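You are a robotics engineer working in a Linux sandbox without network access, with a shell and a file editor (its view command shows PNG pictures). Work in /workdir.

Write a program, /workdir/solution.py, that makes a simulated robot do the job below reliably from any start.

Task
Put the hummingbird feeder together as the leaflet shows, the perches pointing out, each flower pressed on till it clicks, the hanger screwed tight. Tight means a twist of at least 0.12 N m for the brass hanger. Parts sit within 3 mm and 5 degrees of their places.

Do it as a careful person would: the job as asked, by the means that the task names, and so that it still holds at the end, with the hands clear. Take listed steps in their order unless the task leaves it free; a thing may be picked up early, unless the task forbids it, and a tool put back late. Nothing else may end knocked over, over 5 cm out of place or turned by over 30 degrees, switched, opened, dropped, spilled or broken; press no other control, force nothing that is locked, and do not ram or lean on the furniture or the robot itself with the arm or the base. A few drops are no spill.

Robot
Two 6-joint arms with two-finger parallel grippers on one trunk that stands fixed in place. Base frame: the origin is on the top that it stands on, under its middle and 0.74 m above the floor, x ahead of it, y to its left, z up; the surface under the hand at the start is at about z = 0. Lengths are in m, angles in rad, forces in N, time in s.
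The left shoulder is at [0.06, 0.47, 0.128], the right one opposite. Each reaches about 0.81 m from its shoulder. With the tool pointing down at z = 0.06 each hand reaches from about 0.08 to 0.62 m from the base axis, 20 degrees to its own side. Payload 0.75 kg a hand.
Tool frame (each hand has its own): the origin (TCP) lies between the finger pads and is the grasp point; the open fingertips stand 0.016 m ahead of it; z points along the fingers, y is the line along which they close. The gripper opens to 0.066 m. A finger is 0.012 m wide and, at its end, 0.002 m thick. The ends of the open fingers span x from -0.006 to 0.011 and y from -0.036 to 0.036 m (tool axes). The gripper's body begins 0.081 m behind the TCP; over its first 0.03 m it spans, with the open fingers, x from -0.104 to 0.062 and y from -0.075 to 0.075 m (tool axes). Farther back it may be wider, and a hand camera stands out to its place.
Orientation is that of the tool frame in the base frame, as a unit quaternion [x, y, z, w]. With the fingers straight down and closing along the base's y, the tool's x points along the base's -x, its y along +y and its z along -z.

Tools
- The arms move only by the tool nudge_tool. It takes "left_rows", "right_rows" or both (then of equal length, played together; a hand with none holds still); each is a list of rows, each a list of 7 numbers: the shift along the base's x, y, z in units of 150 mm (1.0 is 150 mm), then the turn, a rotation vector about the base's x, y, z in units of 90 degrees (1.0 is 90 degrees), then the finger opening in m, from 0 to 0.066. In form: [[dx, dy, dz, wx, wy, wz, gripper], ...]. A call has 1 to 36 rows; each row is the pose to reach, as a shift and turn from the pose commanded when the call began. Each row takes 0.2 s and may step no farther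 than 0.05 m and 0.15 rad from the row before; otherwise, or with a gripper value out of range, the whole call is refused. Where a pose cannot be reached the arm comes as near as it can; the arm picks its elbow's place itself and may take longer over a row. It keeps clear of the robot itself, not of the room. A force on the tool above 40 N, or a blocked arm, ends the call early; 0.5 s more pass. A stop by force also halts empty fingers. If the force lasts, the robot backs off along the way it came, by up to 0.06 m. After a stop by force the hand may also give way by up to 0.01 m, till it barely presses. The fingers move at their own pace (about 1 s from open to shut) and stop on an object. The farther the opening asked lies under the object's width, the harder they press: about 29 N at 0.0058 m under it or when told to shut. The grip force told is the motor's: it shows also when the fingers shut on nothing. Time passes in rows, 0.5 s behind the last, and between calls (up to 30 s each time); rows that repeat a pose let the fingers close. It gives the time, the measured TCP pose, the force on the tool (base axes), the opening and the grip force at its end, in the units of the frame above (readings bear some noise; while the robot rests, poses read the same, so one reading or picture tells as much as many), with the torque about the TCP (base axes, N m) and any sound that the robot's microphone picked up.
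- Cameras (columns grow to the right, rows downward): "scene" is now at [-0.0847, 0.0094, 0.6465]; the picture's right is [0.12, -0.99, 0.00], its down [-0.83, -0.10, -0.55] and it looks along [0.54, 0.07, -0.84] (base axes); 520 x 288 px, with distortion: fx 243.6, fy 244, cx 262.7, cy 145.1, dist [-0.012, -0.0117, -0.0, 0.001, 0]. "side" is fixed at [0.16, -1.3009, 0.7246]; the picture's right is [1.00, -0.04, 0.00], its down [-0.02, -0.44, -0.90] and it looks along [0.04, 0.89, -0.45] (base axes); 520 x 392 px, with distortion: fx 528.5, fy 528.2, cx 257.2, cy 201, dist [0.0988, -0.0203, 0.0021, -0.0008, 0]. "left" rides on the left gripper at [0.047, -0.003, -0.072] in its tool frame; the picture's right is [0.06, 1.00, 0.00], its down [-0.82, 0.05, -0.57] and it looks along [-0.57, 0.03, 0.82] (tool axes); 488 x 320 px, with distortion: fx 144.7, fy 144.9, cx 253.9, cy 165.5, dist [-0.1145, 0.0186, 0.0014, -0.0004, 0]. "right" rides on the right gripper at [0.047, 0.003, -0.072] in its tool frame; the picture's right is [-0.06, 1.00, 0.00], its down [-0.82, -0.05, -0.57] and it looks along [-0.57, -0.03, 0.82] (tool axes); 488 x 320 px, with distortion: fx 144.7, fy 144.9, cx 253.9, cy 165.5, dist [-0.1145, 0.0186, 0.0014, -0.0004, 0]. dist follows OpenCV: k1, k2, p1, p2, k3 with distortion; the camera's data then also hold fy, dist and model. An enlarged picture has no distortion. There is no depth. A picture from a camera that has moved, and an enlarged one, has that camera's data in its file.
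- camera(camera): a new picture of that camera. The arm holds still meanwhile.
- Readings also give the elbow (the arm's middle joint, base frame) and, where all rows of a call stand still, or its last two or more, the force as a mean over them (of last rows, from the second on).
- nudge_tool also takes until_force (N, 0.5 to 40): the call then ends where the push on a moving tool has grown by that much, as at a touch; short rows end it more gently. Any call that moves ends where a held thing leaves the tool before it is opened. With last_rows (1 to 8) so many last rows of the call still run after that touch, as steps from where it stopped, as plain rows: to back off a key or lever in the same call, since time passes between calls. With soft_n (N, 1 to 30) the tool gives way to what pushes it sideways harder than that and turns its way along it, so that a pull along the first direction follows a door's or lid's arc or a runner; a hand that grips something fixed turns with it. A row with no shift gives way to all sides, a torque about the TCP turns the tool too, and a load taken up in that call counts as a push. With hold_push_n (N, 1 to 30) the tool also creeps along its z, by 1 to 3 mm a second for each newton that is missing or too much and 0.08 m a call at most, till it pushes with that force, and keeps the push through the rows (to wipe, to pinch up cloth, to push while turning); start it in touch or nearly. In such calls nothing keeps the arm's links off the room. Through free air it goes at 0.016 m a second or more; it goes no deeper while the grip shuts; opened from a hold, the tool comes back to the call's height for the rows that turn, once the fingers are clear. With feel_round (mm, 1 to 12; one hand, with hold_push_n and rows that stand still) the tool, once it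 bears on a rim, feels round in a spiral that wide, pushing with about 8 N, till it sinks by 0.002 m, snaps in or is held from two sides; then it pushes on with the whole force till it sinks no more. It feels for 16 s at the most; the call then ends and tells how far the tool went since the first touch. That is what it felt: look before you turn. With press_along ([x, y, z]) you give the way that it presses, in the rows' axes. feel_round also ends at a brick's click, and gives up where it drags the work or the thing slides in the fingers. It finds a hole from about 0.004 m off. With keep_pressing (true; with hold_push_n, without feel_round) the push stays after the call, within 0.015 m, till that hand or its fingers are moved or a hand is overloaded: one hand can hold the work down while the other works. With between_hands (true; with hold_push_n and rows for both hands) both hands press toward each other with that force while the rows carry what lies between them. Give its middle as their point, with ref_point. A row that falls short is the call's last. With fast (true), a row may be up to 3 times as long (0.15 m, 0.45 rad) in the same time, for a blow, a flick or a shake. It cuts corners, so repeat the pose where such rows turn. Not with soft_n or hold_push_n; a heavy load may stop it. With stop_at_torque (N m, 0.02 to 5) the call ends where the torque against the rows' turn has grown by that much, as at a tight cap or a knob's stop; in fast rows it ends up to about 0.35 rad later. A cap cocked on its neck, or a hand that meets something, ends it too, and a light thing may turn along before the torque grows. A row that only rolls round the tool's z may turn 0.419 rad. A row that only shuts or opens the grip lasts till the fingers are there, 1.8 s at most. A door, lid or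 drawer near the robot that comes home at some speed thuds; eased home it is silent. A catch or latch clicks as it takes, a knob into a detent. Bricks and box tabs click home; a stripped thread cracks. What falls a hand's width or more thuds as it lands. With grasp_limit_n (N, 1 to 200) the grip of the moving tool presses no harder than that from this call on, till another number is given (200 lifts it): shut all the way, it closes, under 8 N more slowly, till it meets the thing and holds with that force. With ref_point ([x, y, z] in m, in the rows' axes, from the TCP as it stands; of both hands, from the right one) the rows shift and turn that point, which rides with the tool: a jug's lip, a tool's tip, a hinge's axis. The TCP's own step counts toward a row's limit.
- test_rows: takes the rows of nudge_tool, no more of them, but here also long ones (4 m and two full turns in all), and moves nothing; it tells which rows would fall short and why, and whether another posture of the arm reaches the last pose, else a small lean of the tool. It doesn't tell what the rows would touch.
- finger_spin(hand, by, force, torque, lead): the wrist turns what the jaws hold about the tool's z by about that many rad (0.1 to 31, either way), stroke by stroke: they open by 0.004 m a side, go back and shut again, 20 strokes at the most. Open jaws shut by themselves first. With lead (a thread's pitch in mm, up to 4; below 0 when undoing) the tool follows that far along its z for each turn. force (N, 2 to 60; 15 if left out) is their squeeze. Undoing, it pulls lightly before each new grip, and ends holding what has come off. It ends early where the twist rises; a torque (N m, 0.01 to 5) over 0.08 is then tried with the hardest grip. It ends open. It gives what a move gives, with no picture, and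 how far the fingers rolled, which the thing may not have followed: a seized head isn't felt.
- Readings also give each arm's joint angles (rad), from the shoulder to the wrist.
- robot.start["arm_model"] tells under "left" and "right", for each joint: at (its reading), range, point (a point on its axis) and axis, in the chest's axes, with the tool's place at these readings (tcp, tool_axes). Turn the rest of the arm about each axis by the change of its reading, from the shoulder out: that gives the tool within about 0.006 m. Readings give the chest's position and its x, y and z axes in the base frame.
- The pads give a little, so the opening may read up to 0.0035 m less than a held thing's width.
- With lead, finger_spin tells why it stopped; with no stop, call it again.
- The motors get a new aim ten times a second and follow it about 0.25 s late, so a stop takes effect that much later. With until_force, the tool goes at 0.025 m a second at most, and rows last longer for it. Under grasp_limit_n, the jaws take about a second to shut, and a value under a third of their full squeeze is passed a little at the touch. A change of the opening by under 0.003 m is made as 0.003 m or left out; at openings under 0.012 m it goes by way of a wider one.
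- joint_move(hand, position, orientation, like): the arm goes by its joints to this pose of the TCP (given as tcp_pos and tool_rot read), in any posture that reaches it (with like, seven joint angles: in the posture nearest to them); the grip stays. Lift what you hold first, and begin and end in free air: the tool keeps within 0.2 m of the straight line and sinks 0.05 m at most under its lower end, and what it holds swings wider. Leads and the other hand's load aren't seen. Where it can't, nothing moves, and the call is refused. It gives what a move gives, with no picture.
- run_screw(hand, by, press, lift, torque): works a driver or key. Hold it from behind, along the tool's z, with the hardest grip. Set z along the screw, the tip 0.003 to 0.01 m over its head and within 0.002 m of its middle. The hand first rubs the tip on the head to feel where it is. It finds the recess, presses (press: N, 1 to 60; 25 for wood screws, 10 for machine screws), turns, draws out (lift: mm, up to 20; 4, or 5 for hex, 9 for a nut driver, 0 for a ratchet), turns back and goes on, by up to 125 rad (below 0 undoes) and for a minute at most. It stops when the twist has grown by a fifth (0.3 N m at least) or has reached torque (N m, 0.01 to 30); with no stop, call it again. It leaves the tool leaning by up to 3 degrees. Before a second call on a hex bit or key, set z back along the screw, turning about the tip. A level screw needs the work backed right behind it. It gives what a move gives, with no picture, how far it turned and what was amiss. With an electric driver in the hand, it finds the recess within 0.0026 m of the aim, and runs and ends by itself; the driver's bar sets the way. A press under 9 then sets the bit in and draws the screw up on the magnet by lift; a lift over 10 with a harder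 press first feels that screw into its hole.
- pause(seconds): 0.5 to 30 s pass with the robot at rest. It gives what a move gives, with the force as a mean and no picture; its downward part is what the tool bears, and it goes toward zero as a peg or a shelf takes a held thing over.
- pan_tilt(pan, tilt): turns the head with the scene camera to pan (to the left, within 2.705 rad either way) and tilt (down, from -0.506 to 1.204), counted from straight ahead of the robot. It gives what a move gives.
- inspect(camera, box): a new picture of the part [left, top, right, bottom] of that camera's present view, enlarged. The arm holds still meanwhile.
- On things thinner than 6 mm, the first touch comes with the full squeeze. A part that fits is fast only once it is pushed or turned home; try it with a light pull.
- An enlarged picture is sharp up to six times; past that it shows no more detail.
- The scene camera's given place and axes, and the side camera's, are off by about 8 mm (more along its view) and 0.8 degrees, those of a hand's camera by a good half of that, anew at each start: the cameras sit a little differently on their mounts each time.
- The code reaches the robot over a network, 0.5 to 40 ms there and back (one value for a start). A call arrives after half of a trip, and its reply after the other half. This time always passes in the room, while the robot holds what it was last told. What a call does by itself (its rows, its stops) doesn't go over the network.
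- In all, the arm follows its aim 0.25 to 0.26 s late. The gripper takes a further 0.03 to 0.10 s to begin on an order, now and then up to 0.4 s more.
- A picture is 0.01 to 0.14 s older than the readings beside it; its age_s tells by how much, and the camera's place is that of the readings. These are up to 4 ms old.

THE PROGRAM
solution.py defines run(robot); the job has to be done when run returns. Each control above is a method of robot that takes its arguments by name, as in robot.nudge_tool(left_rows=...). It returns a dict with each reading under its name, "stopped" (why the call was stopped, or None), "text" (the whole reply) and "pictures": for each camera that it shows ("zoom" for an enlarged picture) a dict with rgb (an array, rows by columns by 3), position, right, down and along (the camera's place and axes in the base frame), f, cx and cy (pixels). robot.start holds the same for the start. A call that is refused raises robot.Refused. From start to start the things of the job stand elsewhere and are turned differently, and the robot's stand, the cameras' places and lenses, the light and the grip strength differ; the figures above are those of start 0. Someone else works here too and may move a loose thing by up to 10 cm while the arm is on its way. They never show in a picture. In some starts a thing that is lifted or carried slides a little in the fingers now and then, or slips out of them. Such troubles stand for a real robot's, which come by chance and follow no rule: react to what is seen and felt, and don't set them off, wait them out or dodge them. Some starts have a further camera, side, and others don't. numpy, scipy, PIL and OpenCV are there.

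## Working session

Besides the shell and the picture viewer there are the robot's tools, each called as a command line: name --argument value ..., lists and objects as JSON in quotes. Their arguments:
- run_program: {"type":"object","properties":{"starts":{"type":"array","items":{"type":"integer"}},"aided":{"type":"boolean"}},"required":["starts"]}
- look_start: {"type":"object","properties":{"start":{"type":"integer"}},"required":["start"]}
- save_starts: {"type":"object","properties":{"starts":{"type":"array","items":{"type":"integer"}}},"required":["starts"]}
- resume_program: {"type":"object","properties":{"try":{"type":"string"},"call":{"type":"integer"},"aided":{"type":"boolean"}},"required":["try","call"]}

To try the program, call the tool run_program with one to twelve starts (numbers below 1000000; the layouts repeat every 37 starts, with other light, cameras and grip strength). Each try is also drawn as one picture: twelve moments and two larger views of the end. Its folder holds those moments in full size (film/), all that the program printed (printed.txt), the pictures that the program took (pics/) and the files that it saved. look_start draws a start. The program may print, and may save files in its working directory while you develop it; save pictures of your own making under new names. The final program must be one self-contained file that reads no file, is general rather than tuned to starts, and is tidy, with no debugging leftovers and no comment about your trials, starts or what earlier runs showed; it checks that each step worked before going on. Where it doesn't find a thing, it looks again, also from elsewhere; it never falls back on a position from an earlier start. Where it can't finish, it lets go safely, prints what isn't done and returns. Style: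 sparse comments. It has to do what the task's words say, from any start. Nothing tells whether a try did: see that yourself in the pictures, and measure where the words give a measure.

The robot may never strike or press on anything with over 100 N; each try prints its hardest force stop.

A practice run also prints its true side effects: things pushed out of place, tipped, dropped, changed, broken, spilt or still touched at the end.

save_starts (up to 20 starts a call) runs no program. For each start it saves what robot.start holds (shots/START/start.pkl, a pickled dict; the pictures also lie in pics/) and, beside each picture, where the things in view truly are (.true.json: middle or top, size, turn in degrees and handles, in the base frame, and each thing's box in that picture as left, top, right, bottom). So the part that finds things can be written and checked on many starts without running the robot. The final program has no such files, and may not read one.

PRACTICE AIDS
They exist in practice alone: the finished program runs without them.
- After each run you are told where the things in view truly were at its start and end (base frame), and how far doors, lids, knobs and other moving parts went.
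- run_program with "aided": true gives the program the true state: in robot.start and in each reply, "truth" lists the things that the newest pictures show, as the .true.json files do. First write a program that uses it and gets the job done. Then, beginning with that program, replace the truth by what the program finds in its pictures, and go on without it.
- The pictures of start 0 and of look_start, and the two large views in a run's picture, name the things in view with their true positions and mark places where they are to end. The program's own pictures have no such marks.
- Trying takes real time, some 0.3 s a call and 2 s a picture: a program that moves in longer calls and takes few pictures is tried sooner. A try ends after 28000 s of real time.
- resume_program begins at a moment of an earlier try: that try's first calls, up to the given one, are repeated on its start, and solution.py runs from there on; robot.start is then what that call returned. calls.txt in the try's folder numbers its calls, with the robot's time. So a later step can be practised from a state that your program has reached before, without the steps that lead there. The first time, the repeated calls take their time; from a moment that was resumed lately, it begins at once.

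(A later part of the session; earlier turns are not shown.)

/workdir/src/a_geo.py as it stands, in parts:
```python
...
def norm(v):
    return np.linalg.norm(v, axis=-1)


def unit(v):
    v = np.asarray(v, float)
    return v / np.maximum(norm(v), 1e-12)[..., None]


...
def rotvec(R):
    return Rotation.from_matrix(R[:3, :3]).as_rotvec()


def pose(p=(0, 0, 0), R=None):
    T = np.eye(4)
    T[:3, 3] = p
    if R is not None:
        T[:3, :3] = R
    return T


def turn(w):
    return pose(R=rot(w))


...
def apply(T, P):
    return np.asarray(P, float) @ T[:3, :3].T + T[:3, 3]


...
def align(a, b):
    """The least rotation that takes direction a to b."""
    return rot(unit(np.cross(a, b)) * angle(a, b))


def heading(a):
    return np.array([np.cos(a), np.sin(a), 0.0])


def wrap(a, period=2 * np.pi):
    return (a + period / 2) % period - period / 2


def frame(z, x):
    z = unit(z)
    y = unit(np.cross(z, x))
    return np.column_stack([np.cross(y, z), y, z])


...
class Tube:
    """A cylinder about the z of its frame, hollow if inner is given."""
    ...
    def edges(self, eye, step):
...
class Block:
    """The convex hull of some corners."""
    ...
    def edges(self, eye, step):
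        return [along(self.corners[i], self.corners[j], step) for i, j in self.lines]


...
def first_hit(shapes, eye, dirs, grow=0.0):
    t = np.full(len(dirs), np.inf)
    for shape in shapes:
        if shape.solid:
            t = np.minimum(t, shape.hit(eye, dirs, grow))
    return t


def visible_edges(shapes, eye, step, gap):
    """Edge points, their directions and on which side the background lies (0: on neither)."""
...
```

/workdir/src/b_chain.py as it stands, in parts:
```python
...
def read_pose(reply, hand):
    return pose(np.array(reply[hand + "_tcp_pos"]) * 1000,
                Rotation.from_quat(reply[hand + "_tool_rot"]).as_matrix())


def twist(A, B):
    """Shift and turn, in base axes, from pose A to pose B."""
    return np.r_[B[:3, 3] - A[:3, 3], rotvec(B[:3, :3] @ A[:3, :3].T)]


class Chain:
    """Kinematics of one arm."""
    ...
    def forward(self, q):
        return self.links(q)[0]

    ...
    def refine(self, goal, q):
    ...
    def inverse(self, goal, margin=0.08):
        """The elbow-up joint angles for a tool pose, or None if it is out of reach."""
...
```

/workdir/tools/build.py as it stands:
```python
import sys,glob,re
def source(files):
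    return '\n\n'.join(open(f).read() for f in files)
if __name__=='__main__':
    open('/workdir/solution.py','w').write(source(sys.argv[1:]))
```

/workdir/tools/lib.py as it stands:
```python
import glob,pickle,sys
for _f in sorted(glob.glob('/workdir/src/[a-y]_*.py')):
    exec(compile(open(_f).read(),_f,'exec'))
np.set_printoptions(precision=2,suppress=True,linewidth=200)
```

```bash
cd /workdir; cat > src/c_picture.py <<'EOF'
class Picture:
    """One picture with its lens; `place` is the camera's pose as the robot tells it."""

    def __init__(self, data):
        self.rgb = np.asarray(data["rgb"])
        self.height, self.width = self.rgb.shape[:2]
        self.f = float(data["f"])
        self.K = np.array([[self.f, 0, data["cx"]], [0, data.get("fy", self.f), data["cy"]], [0, 0, 1]], float)
        self.dist = np.array(data.get("dist", np.zeros(5)), float)
        self.place = pose(np.array(data["position"]) * 1000, frame(data["along"], data["right"]))
        self.smooth = cv2.GaussianBlur(self.rgb.astype(np.float32), (0, 0), 0.7)
        self.tints = {}

    def project(self, P):
        P = np.atleast_2d(P)
        z = np.maximum(P[:, 2], 0.35 * np.hypot(P[:, 0], P[:, 1]) + 1e-6)
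        x, y = P[:, 0] / z, P[:, 1] / z
        if self.dist.any():
            k1, k2, p1, p2, k3 = self.dist
            r = x * x + y * y
            k = 1 + r * (k1 + r * (k2 + r * k3))
            x, y = x * k + 2 * p1 * x * y + p2 * (r + 2 * x * x), y * k + 2 * p2 * x * y + p1 * (r + 2 * y * y)
        return np.column_stack([x * self.K[0, 0] + self.K[0, 2], y * self.K[1, 1] + self.K[1, 2]])

    def rays(self, uv):
        uv = np.asarray(uv, float).reshape(-1, 1, 2)
        xy = cv2.undistortPointsIter(uv, self.K, self.dist, None, None, (cv2.TERM_CRITERIA_COUNT, 30, 0))[:, 0]
        return unit(np.column_stack([xy, np.ones(len(xy))]))

    def shows(self, uv, border=0):
        return ((uv >= border) & (uv <= np.array([self.width, self.height]) - 1 - border)).all(1)


def sample(image, uv):
    uv = np.asarray(uv, np.float32)
    return cv2.remap(image, uv[..., 0], uv[..., 1], cv2.INTER_LINEAR, borderMode=cv2.BORDER_REPLICATE)
EOF
cat > scratch/dev_arm.py <<'EOF'
import pickle, time
LOG=[]
DOWN=np.diag([-1.,1,-1])
def down(a,p): return pose(p,rot(Z*a)@DOWN)
class A:
    def __init__(s,robot,h):
        s.robot,s.h=robot,h; s.C=Chain(robot.start,h); s.cmd=read_pose(robot.start,h); s.r=robot.start
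        s.q=s.C.home.copy(); s.g=66
        s.wide=Picture(robot.start['pictures'][h]); s.mount=inv(s.cmd)@s.wide.place
    def rows(s,Ts,g):
        return [list(twist(s.cmd,T)/np.array([150]*3+[np.pi/2]*3))+[g/1000] for T in Ts]
    def play(s,Ts,tag='',**kw):
        for i in range(0,len(Ts),18):
            part=Ts[i:i+18]
            s.r=s.robot.nudge_tool(**{s.h+'_rows':s.rows(part,s.g)},**kw); s.cmd=part[-1]
            LOG.append(dict(tag=tag,h=s.h,cmd=s.cmd,r=s.r))
            if s.r['stopped']: print(tag,s.r['text']); break
        return s.r
    def go(s,T,g=None,hold=0,tag='',step=35,**kw):
        if g is not None: s.g=g
        q=s.C.inverse(T)
        if q is None: print('unreachable',tag); return None
        n=int(np.ceil(max(norm(T[:3,3]-s.cmd[:3,3])/step,np.abs(q-s.q).sum()/0.14,1)))
        Ts=[pose(s.cmd[:3,3]+(T[:3,3]-s.cmd[:3,3])*k/n,s.C.forward(s.q+(q-s.q)*k/n)[:3,:3]) for k in range(1,n+1)]
        s.q=q
        return s.play(Ts+[Ts[-1]]*hold,tag,**kw)
    def pic(s,box=None,tag='',cam=None):
        cam=cam or s.h
        r=s.robot.camera(camera=cam) if box is None else s.robot.inspect(camera=cam,box=[int(b) for b in box])
        p=list(r['pictures'].values())[0]
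        LOG.append(dict(tag=tag,h=s.h,pic=p,r=s.r,cmd=s.cmd,box=box,cam=cam)); return p
    def zoom(s,c,rad,tag=''):
        Tc=read_pose(s.r,s.h)@s.mount
        P=apply(inv(Tc),np.array(c)+rad*unit(np.random.RandomState(0).randn(100,3)))
        uv=s.wide.project(P); lo=np.maximum(uv.min(0),0); hi=np.minimum(uv.max(0),[488,320])
        return s.pic([*lo,*hi],tag)
EOF
cat > scratch/exp.py <<'EOF'
def run(robot):
    L,R=A(robot,'left'),A(robot,'right')
    R.go(down(0,[280,-400,300]))
    def views(a,name,c,rad,h,yaws):
        for y in yaws:
            a.go(down(y*DEG,np.array(c)+[0,0,h+60]))
            a.go(down(y*DEG,np.array(c)+[0,0,h]-8*heading(y*DEG)),hold=2)
            a.zoom(c,rad,name)
        a.go(down(y*DEG,np.array(c)+[0,0,h+100]))
    L.go(down(0,[300,250,200]))
    views(L,'perch',[268,243,18],36,45,[-150,-60,30,100])
    views(L,'hanger',[272,338,20],50,50,[100,30,-60,-150])
    views(L,'moat',[355,382,23],38,50,[-130,-30,90])
    views(L,'gasket',[391,264,15],85,90,[90,-30,-120])
    L.go(down(0,[280,400,300]))
    R.go(down(0,[300,-250,200]))
    views(R,'cover',[394,-262,27],88,90,[-90,0,90,150])
    views(R,'guard',[347,-94,23],22,45,[150,70,-20,-90])
    views(R,'flower',[157,-80,11],28,45,[-80,0,90,150])
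    views(R,'flowerside',[184,-343,14],28,45,[180,100,10,-70])
    R.go(down(0,[280,-400,300]))
    for a in (L,R):
        for g in (66,44,22,8):
            a.go(a.cmd,g=g,hold=5)
            a.pic(tag='fingers');a.pic([174,105,334,210],tag='fingersz')
        a.go(a.cmd,g=66,hold=4)
    rs=np.random.RandomState(1)
    B=np.array([201,66,0.])
    for a in (L,R):
        a.go(down(0,B+[0,0,200]))
        for y in np.linspace(-140,140,14)+(-70 if a is L else 70):
            tilt=rot(rs.randn(3)*[0.2,0.2,0])
            T=down(y*DEG,[0,0,0]); T[:3,:3]=tilt@T[:3,:3]
            d=T[:3,:3]@unit([-0.40,0,0.9])
            cam=B+[0,0,20]-d*rs.uniform(200,260)
            T[:3,3]=cam-T[:3,:3]@[47,0,-72]
            if T[2,3]<125: T[2,3]=125
            if a.go(T,hold=2) is not None: a.zoom(B+[0,0,20],105,'basin')
        a.go(down(0,B+[0,0,220]))
        a.go(down(0,[280,400*(1 if a is L else -1),300]))
    pickle.dump((robot.start,LOG),open('log.pkl','wb'))
EOF
python3 tools/build.py src/[abc]_*.py scratch/dev_arm.py scratch/exp.py
```

```text
(no output)
```

run_program --starts '[0]'

```text
start 0: the program ran to its end; ended at 347 s after 203 calls; force stops 0; side effects: none; picture: runs/005_start0/film.png
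truly, at the start (base frame, m): nectar basin middle [0.201, 0.066, 0.047], turned 49.0 degrees; feeder perch middle [0.188, 0.275, 0.018], turned -79.0 degrees; feeder perch middle [0.157, 0.366, 0.013], turned -83.0 degrees; feeder perch middle [0.268, 0.243, 0.018], turned 90.0 degrees; feeder perch middle [0.219, 0.363, 0.018], turned 8.0 degrees; basin gasket middle [0.391, 0.264, 0.015], turned -90.0 degrees; feeder cover middle [0.394, -0.262, 0.027], turned 5.0 degrees; bee guard middle [0.347, -0.094, 0.023], turned -14.0 degrees; bee guard middle [0.409, -0.082, 0.013], turned -71.0 degrees; bee guard middle [0.283, -0.195, 0.023], turned -50.0 degrees; bee guard middle [0.283, -0.297, 0.023], turned 88.0 degrees; ant moat middle [0.355, 0.382, 0.023], turned -90.0 degrees; feeder flower middle [0.157, -0.08, 0.011], turned 173.0 degrees; feeder flower middle [0.135, -0.159, 0.011], turned -98.0 degrees; feeder flower middle [0.15, -0.263, 0.014], turned -83.0 degrees; feeder flower middle [0.184, -0.343, 0.014], turned 8.0 degrees
truly, at the end (base frame, m): nectar basin middle [0.201, 0.066, 0.047], turned 49.0 degrees; feeder perch middle [0.188, 0.275, 0.018], turned -79.0 degrees; feeder perch middle [0.157, 0.366, 0.013], turned -83.0 degrees; feeder perch middle [0.268, 0.243, 0.018], turned 90.0 degrees; feeder perch middle [0.219, 0.363, 0.018], turned 8.0 degrees; basin gasket middle [0.391, 0.264, 0.015], turned -90.0 degrees; feeder cover middle [0.394, -0.262, 0.027], turned 5.0 degrees; bee guard middle [0.347, -0.094, 0.023], turned -14.0 degrees; bee guard middle [0.409, -0.082, 0.013], turned -71.0 degrees; bee guard middle [0.283, -0.195, 0.023], turned -50.0 degrees; bee guard middle [0.283, -0.297, 0.023], turned 88.0 degrees; ant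 moat middle [0.355, 0.382, 0.023], turned -90.0 degrees; feeder flower middle [0.157, -0.08, 0.011], turned 173.0 degrees; feeder flower middle [0.135, -0.159, 0.011], turned -98.0 degrees; feeder flower middle [0.15, -0.263, 0.014], turned -83.0 degrees; feeder flower middle [0.184, -0.343, 0.014], turned 8.0 degrees
unreachable 
unreachable 
unreachable 
unreachable 
unreachable 
unreachable
```

```bash
cd /workdir; cat >> tools/lib.py <<'EOF'
from PIL import Image, ImageDraw
def sheet(ims,out,cols=4,scale=1.0,labels=None):
    ims=[cv2.resize(np.ascontiguousarray(i),None,fx=scale,fy=scale,interpolation=cv2.INTER_CUBIC if scale>1 else cv2.INTER_AREA) for i in ims]
    w=max(i.shape[1] for i in ims);h=max(i.shape[0] for i in ims)
    M=np.zeros((h*((len(ims)+cols-1)//cols),w*cols,3),np.uint8)
    for k,i in enumerate(ims):
        y,x=(k//cols)*h,(k%cols)*w
        M[y:y+i.shape[0],x:x+i.shape[1]]=i
        cv2.putText(M,str(labels[k] if labels else k),(x+2,y+12),cv2.FONT_HERSHEY_SIMPLEX,0.45,(255,0,255),1)
    Image.fromarray(M).save(out)
def load(run): return pickle.load(open(glob.glob(f'/workdir/runs/{run}*/log.pkl')[0],'rb'))
EOF
cat > scratch/t1.py <<'EOF'
exec(open('/workdir/tools/lib.py').read())
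S,L=load('005')
P=[e for e in L if 'pic' in e]
print([(k,e['tag']) for k,e in enumerate(P)])
sheet([e['pic']['rgb'] for e in P[:30]],'scratch/a.png',5,0.8)
EOF
python3 scratch/t1.py
```

```text
[(0, 'perch'), (1, 'perch'), (2, 'perch'), (3, 'perch'), (4, 'hanger'), (5, 'hanger'), (6, 'hanger'), (7, 'hanger'), (8, 'moat'), (9, 'moat'), (10, 'moat'), (11, 'gasket'), (12, 'gasket'), (13, 'gasket'), (14, 'cover'), (15, 'cover'), (16, 'cover'), (17, 'cover'), (18, 'guard'), (19, 'guard'), (20, 'guard'), (21, 'guard'), (22, 'flower'), (23, 'flower'), (24, 'flower'), (25, 'flower'), (26, 'flowerside'), (27, 'flowerside'), (28, 'flowerside'), (29, 'flowerside'), (30, 'fingers'), (31, 'fingersz'), (32, 'fingers'), (33, 'fingersz'), (34, 'fingers'), (35, 'fingersz'), (36, 'fingers'), (37, 'fingersz'), (38, 'fingers'), (39, 'fingersz'), (40, 'fingers'), (41, 'fingersz'), (42, 'fingers'), (43, 'fingersz'), (44, 'fingers'), (45, 'fingersz'), (46, 'basin'), (47, 'basin'), (48, 'basin'), (49, 'basin'), (50, 'basin'), (51, 'basin'), (52, 'basin'), (53, 'basin'), (54, 'basin'), (55, 'basin'), (56, 'basin'), (57, 'basin'), (58, 'basin'), (59, 'basin'), (60, 'basin'), (61, 'basin'), (62, 'basin'), (63, 'basin'), (64, 'basin'), (65, 'basin'), (66, 'basin'), (67, 'basin'), (68, 'basin'), (69, 'basin')]
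```

View /workdir/scratch/a.png

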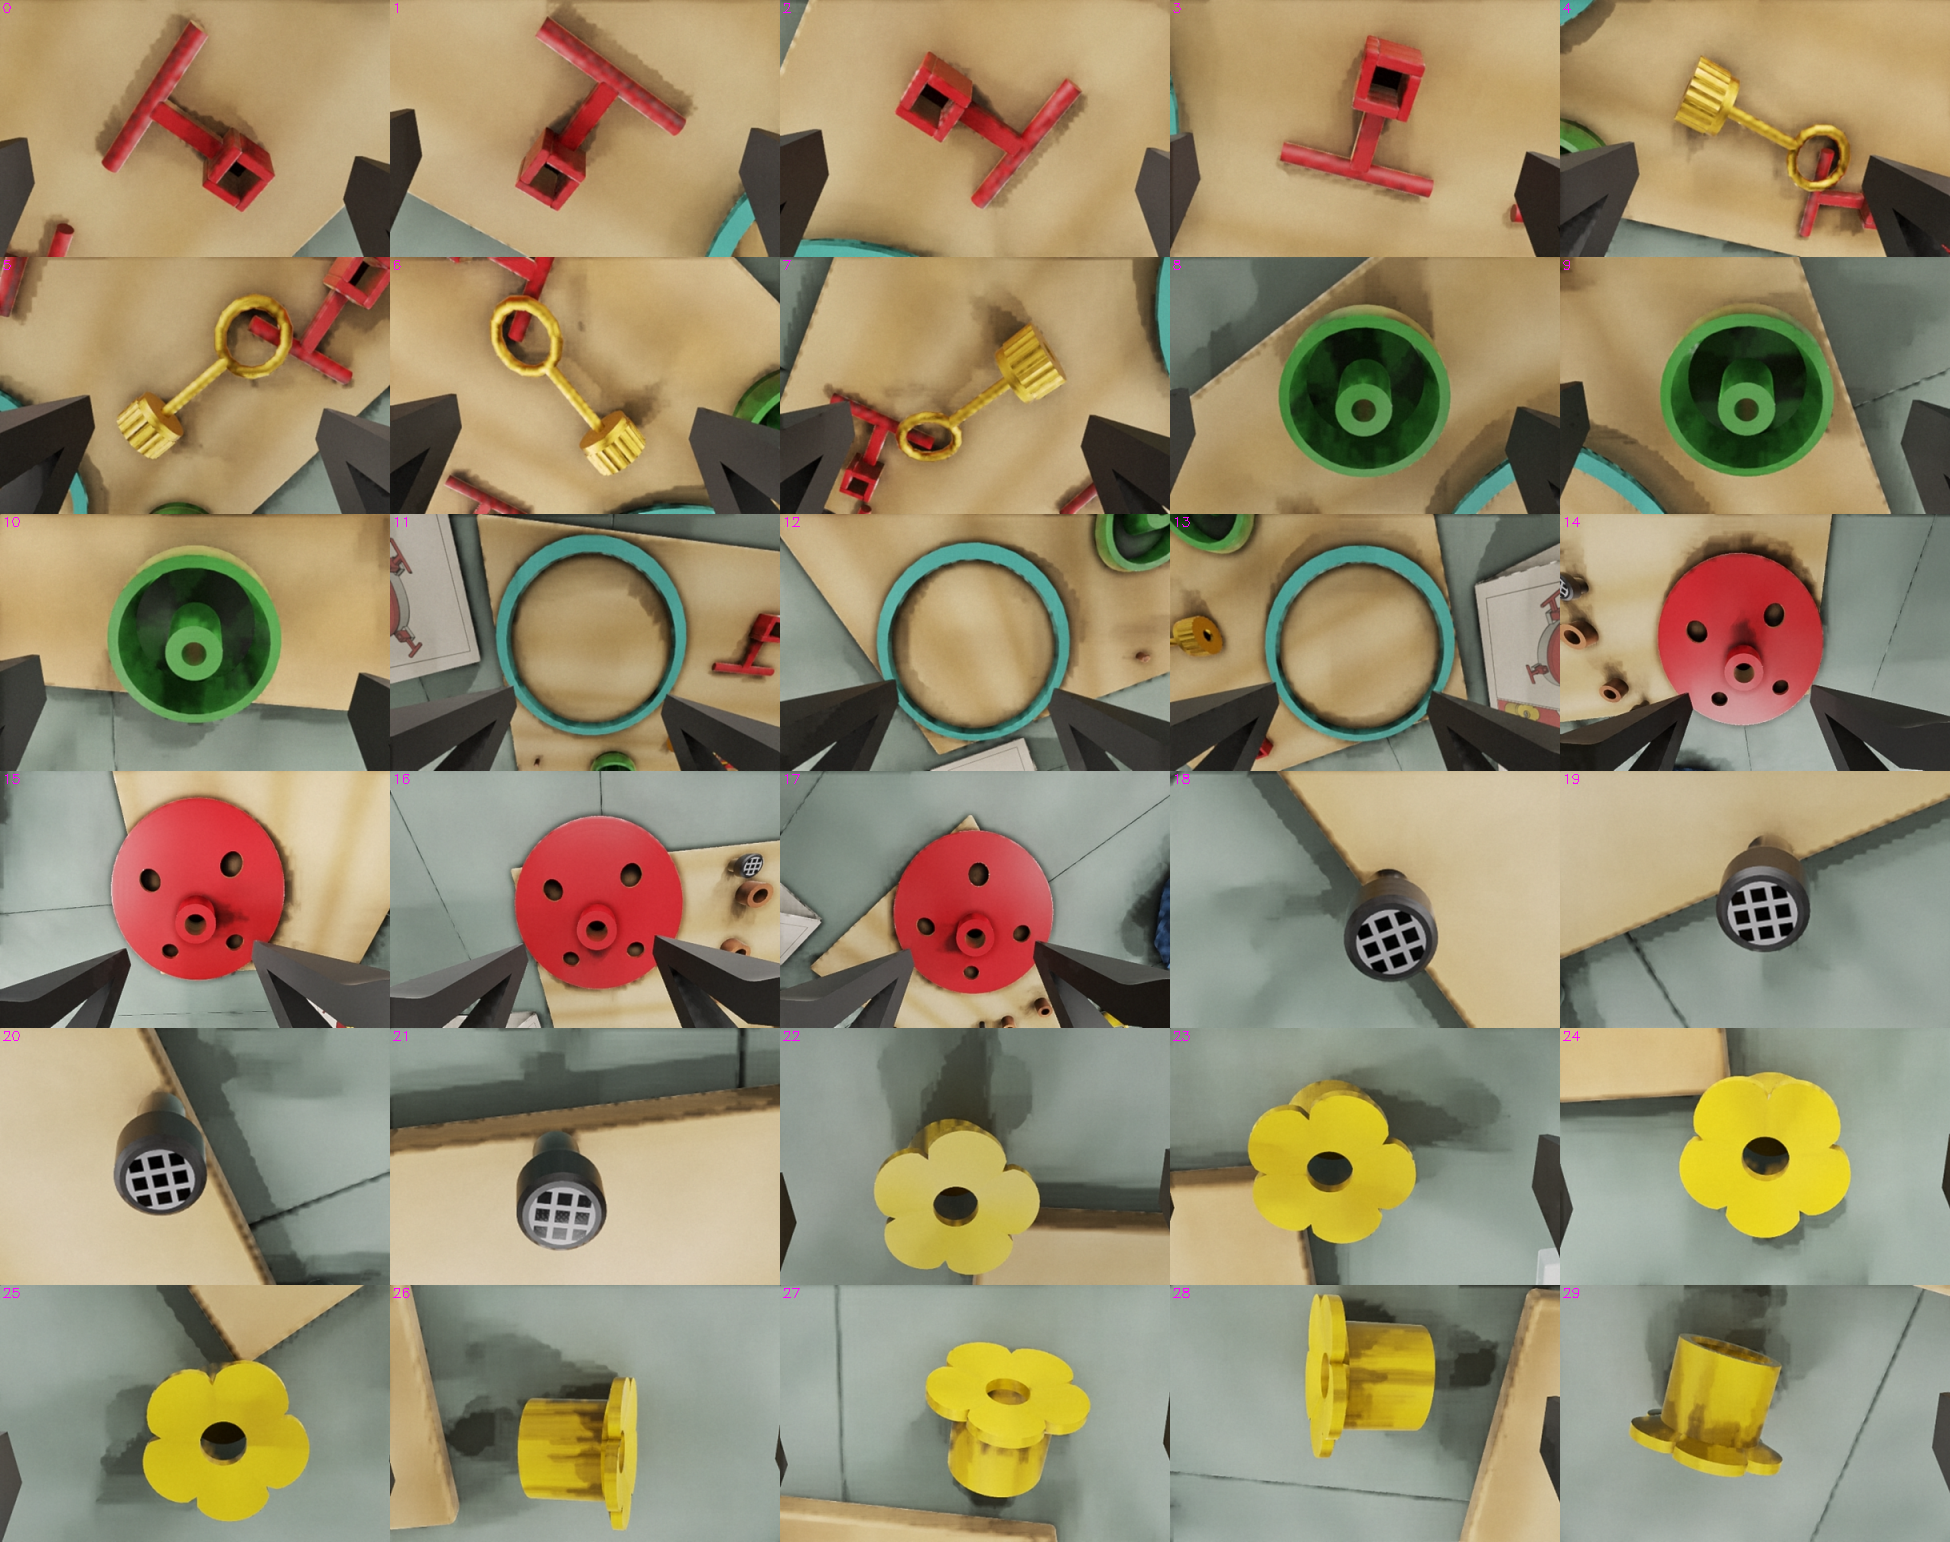

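```bash
cd /workdir; cat > src/d_fit.py <<'EOF'
def ramp(v, lo, hi):
    return np.clip((v - lo) / (hi - lo), 0, 1)


def tint(pic, name):
    """How well each pixel suits a part's colour, from 0 to 1."""
    if name not in pic.tints:
        h, s, v = np.moveaxis(cv2.cvtColor(pic.smooth / 255, cv2.COLOR_RGB2HSV), 2, 0)

        def hue(mid, full, none):
            return ramp(np.abs(wrap(h - mid, 360)), none, full)

        if name == "red":
            out = hue(-8, 15, 23) * ramp(s, 0.15, 0.35) * ramp(v, 0.05, 0.12)
        elif name == "yellow":
            out = hue(52, 12, 20) * ramp(s, 0.42, 0.62) * ramp(v, 0.1, 0.25)
        elif name == "brass":
            out = hue(45, 14, 24) * ramp(s, 0.48, 0.68) * ramp(v, 0.08, 0.2)
        elif name == "green":
            out = hue(112, 30, 45) * ramp(s, 0.25, 0.42)
        elif name == "teal":
            out = hue(174, 14, 26) * ramp(s, 0.25, 0.45) * ramp(v, 0.1, 0.25)
        elif name == "dark":
            out = ramp(v, 0.5, 0.2) * ramp(s * v, 0.16, 0.08)
        else:
            out = ramp(pic.smooth.min(2) / 255, 0.3, 1.0) * 2.5
        pic.tints[name] = out.astype(np.float32)
    return pic.tints[name]


class Outline:
    """The edges of a model that a picture should show, with the model at T in the camera's frame."""

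    def __init__(self, pic, shapes, T, hidden=(), spacing=4.0):
        eye = inv(T)[:3, 3]
        pixel = norm(eye) / pic.f
        P, D, side, index = visible_edges(shapes, eye, spacing * pixel, 1.5 * pixel)
        Q, D = apply(T, P), D @ T[:3, :3].T
        uv = pic.project(Q)
        keep = pic.shows(uv, 3) & (Q[:, 2] > 15)
        self.whole = max(1, int((side != 0).sum()))
        for others, place, grow in hidden:
            back = inv(place)
            keep &= first_hit(others, back[:3, 3], unit(Q) @ back[:3, :3].T, grow) > norm(Q)
        P, Q, D, uv, side = P[keep], Q[keep], D[keep], uv[keep], side[keep]
        self.P, self.uv, self.outer, self.index = P, uv, side != 0, index[keep]
        self.tangent = unit(pic.project(Q + 0.05 * D) - uv)
        away = pic.project(Q + 0.05 * unit(np.cross(D, Q)) * np.where(side < 0, -1, 1)[:, None]) - uv
        self.normal = self.tangent[:, ::-1] * [1, -1]
        self.normal *= np.sign((self.normal * away).sum(1))[:, None]

    def peaks(self, pic, colour, reach):
        """The places and strengths of the best steps in the picture across each edge point."""
        s = np.arange(-reach - 3, reach + 4)
        grid = self.uv[:, None] + s[None, :, None] * self.normal[:, None]
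        line = sum(sample(pic.smooth, grid + k * self.tangent[:, None]) for k in (-1.3, 0, 1.3)) / 3
        step = norm(line[:, 2:] - line[:, :-2])
        a, b, c = step[:, 1:-3], step[:, 2:-2], step[:, 3:-1]
        strength = np.where((b >= a) & (b > c), b * b / (b * b + 14.0 ** 2), 0)
        place = s[3:-3] + 0.5 * (a - c) / np.minimum(a - 2 * b + c, -1e-6) * (strength > 0)
        own = sample(tint(pic, colour), grid)
        drop = ramp(own[:, 1:-5] - own[:, 5:-1], -0.02, 0.2)
        strength = strength * np.where(self.outer[:, None], 0.08 + drop, 0.6)
        best = np.argsort(-strength, 1)[:, :6]
        return np.take_along_axis(place, best, 1), np.take_along_axis(strength, best, 1)


def nudged(T, d):
    """T shifted and turned by d, in its own axes."""
    return T @ pose(d[:3], rot(d[3:]))


def slopes(pic, T, P, normal):
    """Pixels across each edge for a shift and turn of the model in its own axes."""
    Q = apply(T, P)
    uv = pic.project(Q)
    G = np.column_stack([((pic.project(Q + 0.01 * axis) - uv) * normal).sum(1) for axis in T[:3, :3].T]) * 100
    return uv, np.hstack([G, np.cross(P, G)])


def assign(place, strength, at, blur):
    share = strength * np.exp(-0.5 * ((place - at[:, None]) / blur) ** 2)
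    total = share.sum(1) + 1e-9
    return (share * place).sum(1) / total, total / (total + 0.15) * np.minimum(1, total + 0.3)


def fit(pic, shapes, colour, T, reach, prior=None, hidden=()):
    """Pull the model's edges onto the picture's. Gives its pose and the share of its outline that was met.

    A prior is a pose and the weights of six deviations from it."""
    score = 0.0
    for span, blurs in ((reach, np.geomspace(reach / 2, 2, 6)), (5, (2, 1.5, 1.2, 1, 1)), (3, (1, 0.8, 0.8))):
        line = Outline(pic, shapes, T, hidden)
        if len(line.P) < 12:
            return T, 0.0
        place, strength = line.peaks(pic, colour, int(span))
        for blur in blurs:
            uv, J = slopes(pic, T, line.P, line.normal)
            at = ((uv - line.uv) * line.normal).sum(1)
            goal, weight = assign(place, strength, at, blur)
            weight = weight * min(1, 80 / len(weight)) / (0.5 * blur) ** 2
            H = J.T @ (J * weight[:, None]) + np.diag([0.02] * 3 + [30] * 3)
            g = J.T @ (weight * (goal - at))
            if prior is not None:
                off = inv(T) @ prior[0]
                H, g = H + prior[1], g + prior[1] @ np.r_[off[:3, 3], rotvec(off)]
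            T = nudged(T, np.linalg.solve(H, g))
        met = np.minimum(1, (strength * np.exp(-0.5 * ((place - at[:, None]) / 1.2) ** 2)).max(1) / 0.6)
        score = met[line.outer].mean() if line.outer.any() else 0.0
    return T, score


def slide(pic, shapes, colour, T, reach, hidden=()):
    """Swing the model across the picture to where its outline suits the colour best."""
    line = Outline(pic, shapes, T, hidden, spacing=6.0)
    if line.outer.sum() < 8:
        return T, 0.0
    uv, normal = line.uv[line.outer], line.normal[line.outer]
    stride = max(1.5, reach / 14)
    own = cv2.GaussianBlur(tint(pic, colour), (0, 0), stride * 0.7)
    s = np.arange(-14, 15) * stride
    shifts = np.stack(np.meshgrid(s, s), -1).reshape(-1, 1, 2)
    step = sample(own, uv + shifts - 1.5 * stride * normal) - sample(own, uv + shifts + 1.5 * stride * normal)
    score = np.clip(step, -0.2, 0.6).mean(1) / 0.6
    best = np.argmax(score * (1 - 0.1 * (norm(shifts[:, 0]) / reach) ** 2))
    a, b = pic.rays([uv.mean(0), uv.mean(0) + shifts[best, 0]])
    return pose(R=align(a, b)) @ T, score[best]
EOF
cat >> tools/lib.py <<'EOF'
def draw(pic,shapes,T,scale=2,hidden=(),im=None,col=(0,255,0)):
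    if im is None: im=cv2.resize(pic.rgb,None,fx=scale,fy=scale,interpolation=cv2.INTER_CUBIC)
    l=Outline(pic,shapes,T,hidden)
    for (u,v),o in zip(l.uv,l.outer):
        cv2.circle(im,(int(round(((u+.5)*scale-.5)*16)),int(round(((v+.5)*scale-.5)*16))),12,(0,0,255) if o else col,-1,cv2.LINE_AA,4)
    return im
def bundle(model,theta,views,colour,free,iters=6,blur=1.0,verbose=True,reach=5):
    """views: list of dict(pic,T,hidden). theta dict. refines in place"""
    for it in range(iters):
        n=len(free); H=np.eye(n)*1.0; g=np.zeros(n); keep=[]; res=[]
        shapes=model(theta)
        for v in views:
            pic=v['pic']; T=v['T']; hid=v.get('hidden',())
            line=Outline(pic,shapes,T,hid)
            place,strength=line.peaks(pic,colour,reach)
            uv,J=slopes(pic,T,line.P,line.normal)
            b=blur*max(1,2.5-it*0.5)
            goal,w=assign(place,strength,np.zeros(len(uv)),b)
            eye=inv(T)[:3,3]; step=4*norm(eye)/pic.f
            Jt=np.zeros((len(uv),n))
            for k,name in enumerate(free):
                t2=dict(theta); t2[name]+=1e-5
                P=np.concatenate([P for s in model(t2) for P,D in s.edges(eye,step)])
                if len(P)>line.index.max():
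                    d=P[line.index]-line.P
                    if np.abs(d).max()<1e-2: Jt[:,k]=(J[:,:3]*d).sum(1)/1e-5
            A=J.T@(J*w[:,None])+np.diag([0.01]*3+[v.get('stiff',10)]*3); Bm=J.T@(Jt*w[:,None]); a=J.T@(w*goal)
            H+=Jt.T@(Jt*w[:,None])-Bm.T@np.linalg.solve(A,Bm); g+=Jt.T@(w*goal)-Bm.T@np.linalg.solve(A,a)
            keep.append((A,Bm,a)); res.append(np.sqrt((w*goal**2).sum()/w.sum()))
        d=np.linalg.solve(H,g) if n else np.zeros(0)
        for k,name in enumerate(free): theta[name]+=d[k]
        for v,(A,Bm,a) in zip(views,keep): v['T']=nudged(v['T'],np.linalg.solve(A,a-Bm@d))
    sd=np.sqrt(np.diag(np.linalg.inv(H)))*0.5
    if verbose: print('rms',np.round(np.mean(res),2),' '.join(f'{k}={theta[k]:.2f}({s:.2f})' for k,s in zip(free,sd)))
    return theta
def wedge(g):
    return [Block([(x*s,sg*y,z) for s in (-1,1) for x,y,z in ((6,g/2,16),(6,g/2+2.5,16),(21,g/2,-50),(21,g/2+26,-50))]) for sg in (-1,1)]
EOF
cat > scratch/fit_basin.py <<'EOF'
exec(open('/workdir/tools/lib.py').read())
S,L=load('005')
P=[e for e in L if 'pic' in e]
def model(t):
    s=[Tube(t['R'],0,t['H'],t['Ri'],drawn='tbsT'),Tube(t['Ri'],0,3,drawn=''),Tube(t['cr'],3,t['ch'],drawn='t'),Tube(t['rr'],t['ch'],t['top'],drawn='ts')]
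    for k in range(4):
        T=turn(Z*k*np.pi/2)
        s+=[box((67,t['L']),(-t['w'],t['w']),(t['l0'],t['lh']),T),box((t['pc']-t['pw'],t['pc']+t['pw']),(-t['pw'],t['pw']),(t['lh'],t['ph']),T),
            Tube(t['tr'],3,t['th'],t['ti'],at=apply(T,[t['tc'],0,0]),drawn='tT')]
    return s
th=dict(R=69.5,Ri=67,H=30,cr=8,ch=52,rr=3,top=94,L=91,w=9.5,l0=0,lh=8,pc=82.3,pw=4,ph=20,tr=7,ti=5,th=42,tc=47)
W=pose([201,66,0],rot(Z*4*DEG))
views=[]
for e in P[46:]:
    pic=Picture(e['pic']); h=e['h']
    mount=inv(read_pose(S,h))@Picture(S['pictures'][h]).place
    hid=[(wedge(66),inv(mount),7)]
    T=inv(pic.place)@W
    T,s=slide(pic,model(th),'white',T,35,hid)
    T,s2=fit(pic,model(th),'white',T,12,hidden=hid)
    print(round(s,2),round(s2,2),end='; ')
    views.append(dict(pic=pic,T=T,hidden=hid,e=e))
import json
side=[]
for n in ('015','010'):
    d=json.load(open(f'runs/003_start0/pics/{n}_zoom.json')); d['rgb']=np.array(Image.open(f'runs/003_start0/pics/{n}_zoom.png').convert('RGB'))
    pic=Picture(d); T=inv(pic.place)@W
    T,s=slide(pic,model(th),'white',T,60); T,s2=fit(pic,model(th),'white',T,12,prior=(T,np.diag([0.01]*3+[1e4]*3))); side.append(dict(pic=pic,T=T,stiff=1e7))
S4,L4=load('004')
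for e in [e for e in L4 if e.get('pic') and e['tag']=='lug'][:2]:
    pass
sheet([draw(v['pic'],model(th),v['T'],2,v.get('hidden',())) for v in side+views[::6]],'scratch/a.png',2,0.9)
pickle.dump((views,side),open('scratch/basin_views.pkl','wb'))
EOF
time python3 scratch/fit_basin.py
```

```text
0.56 0.95; 0.61 1.0; 0.56 0.99; 0.68 0.89; 0.68 0.99; 0.61 0.88; 0.57 0.99; 0.55 0.99; 0.56 0.99; 0.59 0.99; 0.56 0.99; 0.5 0.96; 0.56 0.99; 0.5 0.65; 0.58 0.64; 0.65 0.96; 0.66 0.93; 0.75 0.84; 0.53 0.91; 0.5 0.83; 0.61 0.99; 0.6 0.99; 0.63 0.98; 0.73 0.91; 
real	0m3.360s
user	0m3.237s
sys	0m0.329s
```

View /workdir/scratch/a.png

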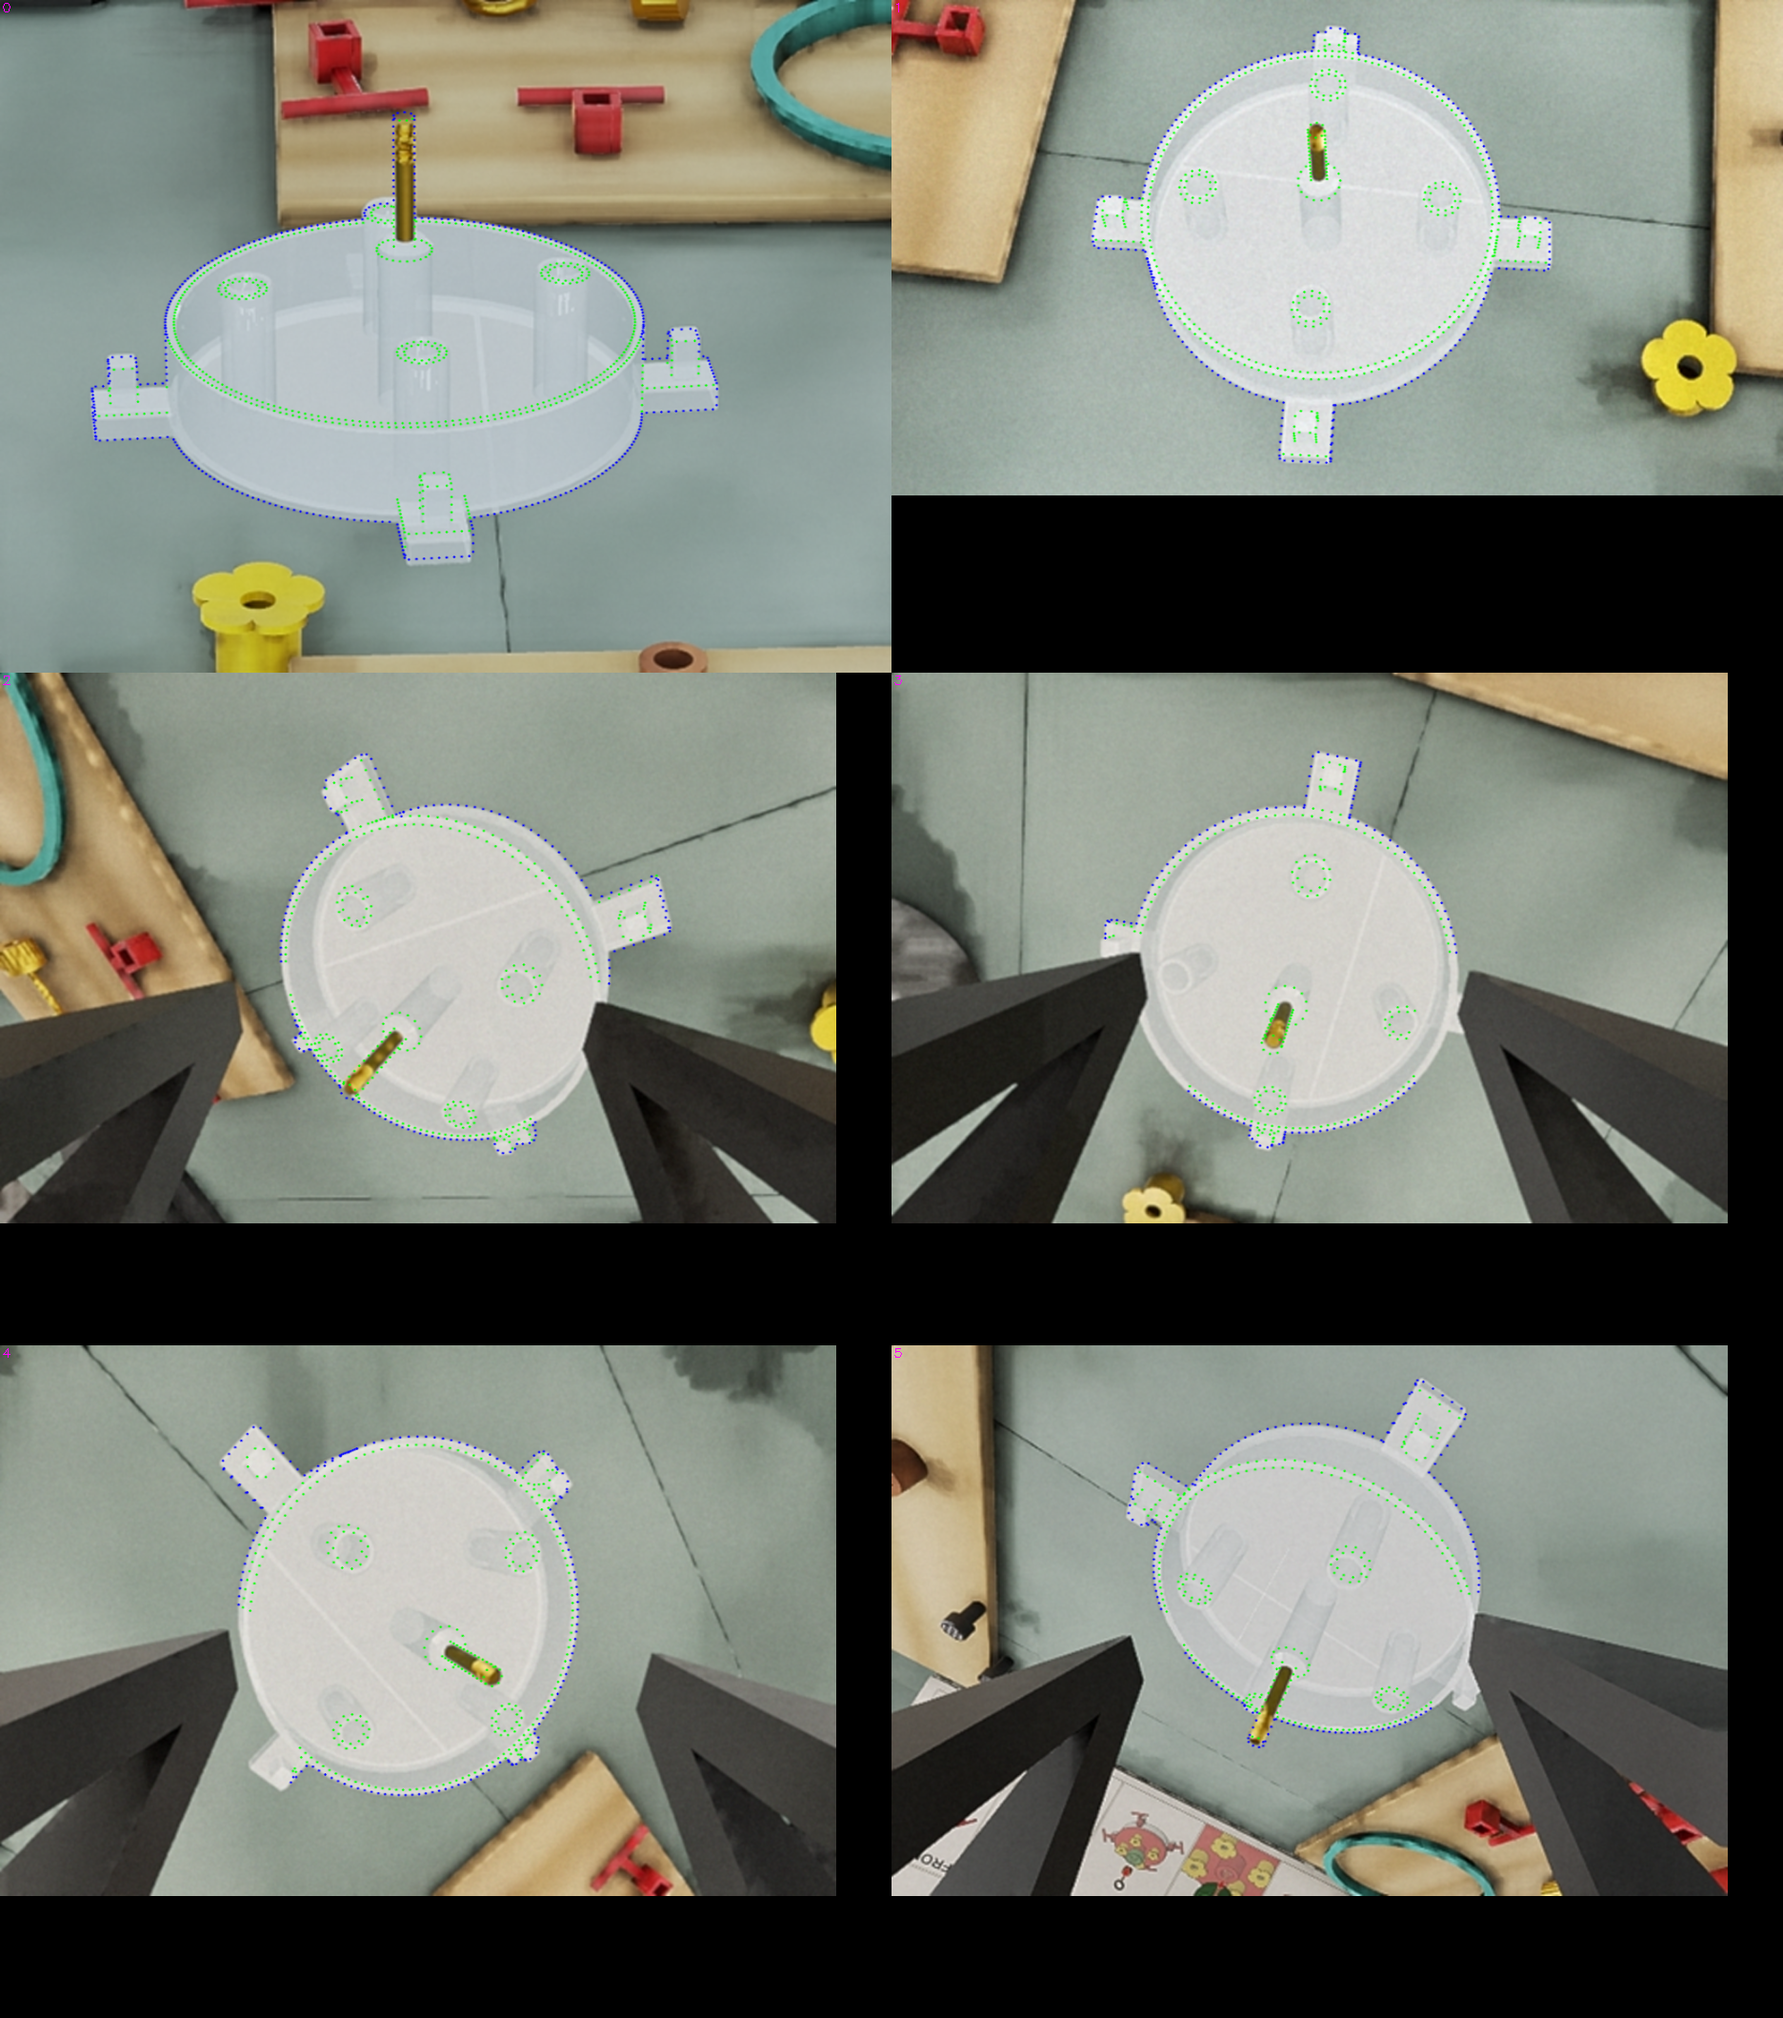

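```bash
cd /workdir; cat > scratch/fit_basin2.py <<'EOF'
src=open('/workdir/scratch/fit_basin.py').read()
exec(src[:src.index('views=[]')])
views,side=pickle.load(open('scratch/basin_views.pkl','rb'))
th.update(th=45,ch=54,R=70)
free=[k for k in th if k not in ('R','l0')]
views=[v for k,v in enumerate(views) if k not in (13,14)]
for v in views: v['T'],s=fit(v['pic'],model(th),'white',v['T'],6,hidden=v['hidden'])
bundle(model,th,views+side*3,'white',free,iters=8)
for v in side: print(twist(W,v['pic'].place@v['T']))
pickle.dump(views,open('scratch/basin_views2.pkl','wb'))
for v in views:
    e=v['e'];h=e['h']
    true=W@inv(v['T'])
    t=twist(v['pic'].place,true)
    C=Chain(S,h); mount=inv(read_pose(S,h))@Picture(S['pictures'][h]).place
    q=np.array(e['r'][h+'_joint angles'])[JOINTS]
    q1=C.refine(v['pic'].place@inv(mount),q); q2=C.refine(true@inv(mount),q)
    print(h[0],t[:3],t[3:]/DEG,q,(q2-q1)/DEG)
im=draw(side[0]['pic'],model(th),side[0]['T'],4)
Image.fromarray(im[200:1300,150:1750]).save('scratch/a.png')
EOF
time python3 scratch/fit_basin2.py
```

```text
rms 0.52 Ri=67.02(0.01) H=28.41(0.03) cr=7.38(0.03) ch=53.09(0.07) rr=2.55(0.01) top=92.96(0.07) L=92.29(0.02) w=9.25(0.01) lh=5.97(0.03) pc=83.13(0.02) pw=3.89(0.01) ph=20.13(0.04) tr=6.09(0.02) ti=5.69(0.02) th=44.03(0.03) tc=46.62(0.02)
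[ -3.67 -11.79  30.67   0.01   0.     0.  ]
[-5.69 -0.35 12.23  0.   -0.01  0.  ]
l [-2.58  3.34 -4.26] [ 0.4  -1.59  1.9 ] [ 1.31  0.82  0.62 -0.22  2.03 -2.42] [ 0.49 -1.05  3.11 -0.67 -1.54  2.88]
l [-2.   -0.34 -6.82] [-0.02 -0.55  1.46] [ 1.48 -0.01  1.84 -0.49  1.14 -1.64] [ 0.6   0.86  0.51 -1.16 -0.24  2.82]
l [-5.02 -0.69 -4.76] [ 1.02 -1.37  1.74] [ 1.2   0.33  1.4  -0.07  1.5  -1.71] [ 1.04  0.54  0.43 -1.38 -0.26  3.06]
l [-4.06 -2.66 -3.13] [1.61 0.31 1.37] [ 0.79 -0.04  1.93  0.42  1.12 -1.91] [ 1.29  0.56 -0.15 -1.45 -0.23  3.29]
l [-2.85 -4.11 -5.94] [ 0.76 -1.53  1.82] [ 1.35  0.32  1.27 -0.24  1.75 -0.84] [ 0.61  1.35 -0.48 -1.13  0.17  2.56]
l [-2.73 -4.67 -2.01] [ 2.32 -0.43  1.32] [ 0.85  0.25  1.66  0.42  1.42 -1.04] [ 1.09  0.99 -0.88 -1.43  0.11  3.22]
l [-0.56 -5.55 -5.53] [ 1.73 -1.3   1.66] [ 1.18  0.35  1.38  0.05  1.63 -0.23] [ 0.52  1.68 -1.23 -1.33  0.58  2.48]
l [ 1.16 -5.49 -4.91] [ 1.99 -0.35  1.59] [ 1.06  0.08  1.77  0.25  1.28 -0.04] [ 0.47  1.69 -1.13 -1.38  0.43  2.61]
l [ 3.47 -4.31 -5.26] [ 1.21 -0.48  1.73] [ 1.32 -0.04  1.88 -0.03  1.15  0.68] [-0.18  1.48 -0.72 -1.06  0.37  1.85]
l [ 4.63 -2.9  -5.89] [ 1.36 -0.26  1.65] [1.26 0.02 1.85 0.08 1.11 0.94] [-0.36  1.29 -0.51 -0.95  0.34  1.63]
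l [ 4.35  0.06 -7.3 ] [ 1.12 -1.35  1.82] [1.3  0.72 0.71 0.05 2.07 1.42] [-0.27  0.04  1.18 -1.08 -0.55  1.49]
l [ 6.82  0.73 -6.07] [0.77 0.04 1.7 ] [ 1.41  0.07  1.74 -0.12  1.15  1.92] [-0.84  0.47  0.48 -0.26 -0.07  0.95]
l [ 1.96  3.58 -7.7 ] [ 1.44 -0.75  1.74] [1.08 0.63 0.84 0.34 1.91 1.99] [-0.13 -1.05  2.97 -1.13 -1.43  1.13]
r [-4.23  9.95 -5.48] [ 0.5  -4.3  -3.34] [ 1.43  0.69  0.79 -0.06  1.58  1.91] [ 1.78  1.68 -2.29 -4.61  0.07  4.72]
r [-6.31 11.14 -5.6 ] [ 1.44 -4.65 -3.63] [ 1.53  0.79  0.58 -0.19  1.8   1.59] [ 1.85  2.92 -4.64 -4.71  1.19  4.28]
r [-9.19  9.16 -1.26] [ 1.7  -2.26 -0.55] [ 1.59  0.14  1.82 -0.41  0.81  1.55] [ 2.17  1.19 -1.14 -4.75 -0.01  5.24]
r [-8.88 10.99 -5.61] [ 1.96 -4.82 -2.47] [ 1.58  0.7   0.84 -0.31  1.71  0.89] [ 1.9   2.27 -3.2  -4.42  0.58  4.28]
r [-9.64 10.47 -5.82] [-1.42 -4.85 -3.67] [1.25 0.79 0.67 0.15 1.8  0.25] [ 1.95  2.06 -3.24 -4.46  0.56  5.22]
r [-7.9   8.15 -1.81] [-1.14 -3.95 -2.68] [ 1.24  0.34  1.33  0.1   1.37 -0.18] [ 2.24  1.01 -1.29 -4.7  -0.19  5.4 ]
r [-10.13   8.08  -1.66] [-0.61 -4.8  -3.09] [ 1.3   0.67  0.89 -0.03  1.64 -0.47] [ 2.08  1.64 -2.3  -4.56  0.44  5.05]
r [-8.46  5.   -0.51] [-2.12 -4.18 -3.37] [ 1.1   0.62  0.9   0.2   1.66 -1.04] [ 2.03  0.62 -0.69 -4.52 -0.62  5.15]
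r [-6.11  2.24 -0.23] [-2.25 -3.65 -3.19] [ 1.07  0.58  0.98  0.23  1.49 -1.85] [ 1.94  0.32 -0.19 -4.73 -0.75  5.09]
real	0m15.493s
user	0m15.389s
sys	0m0.288s
```

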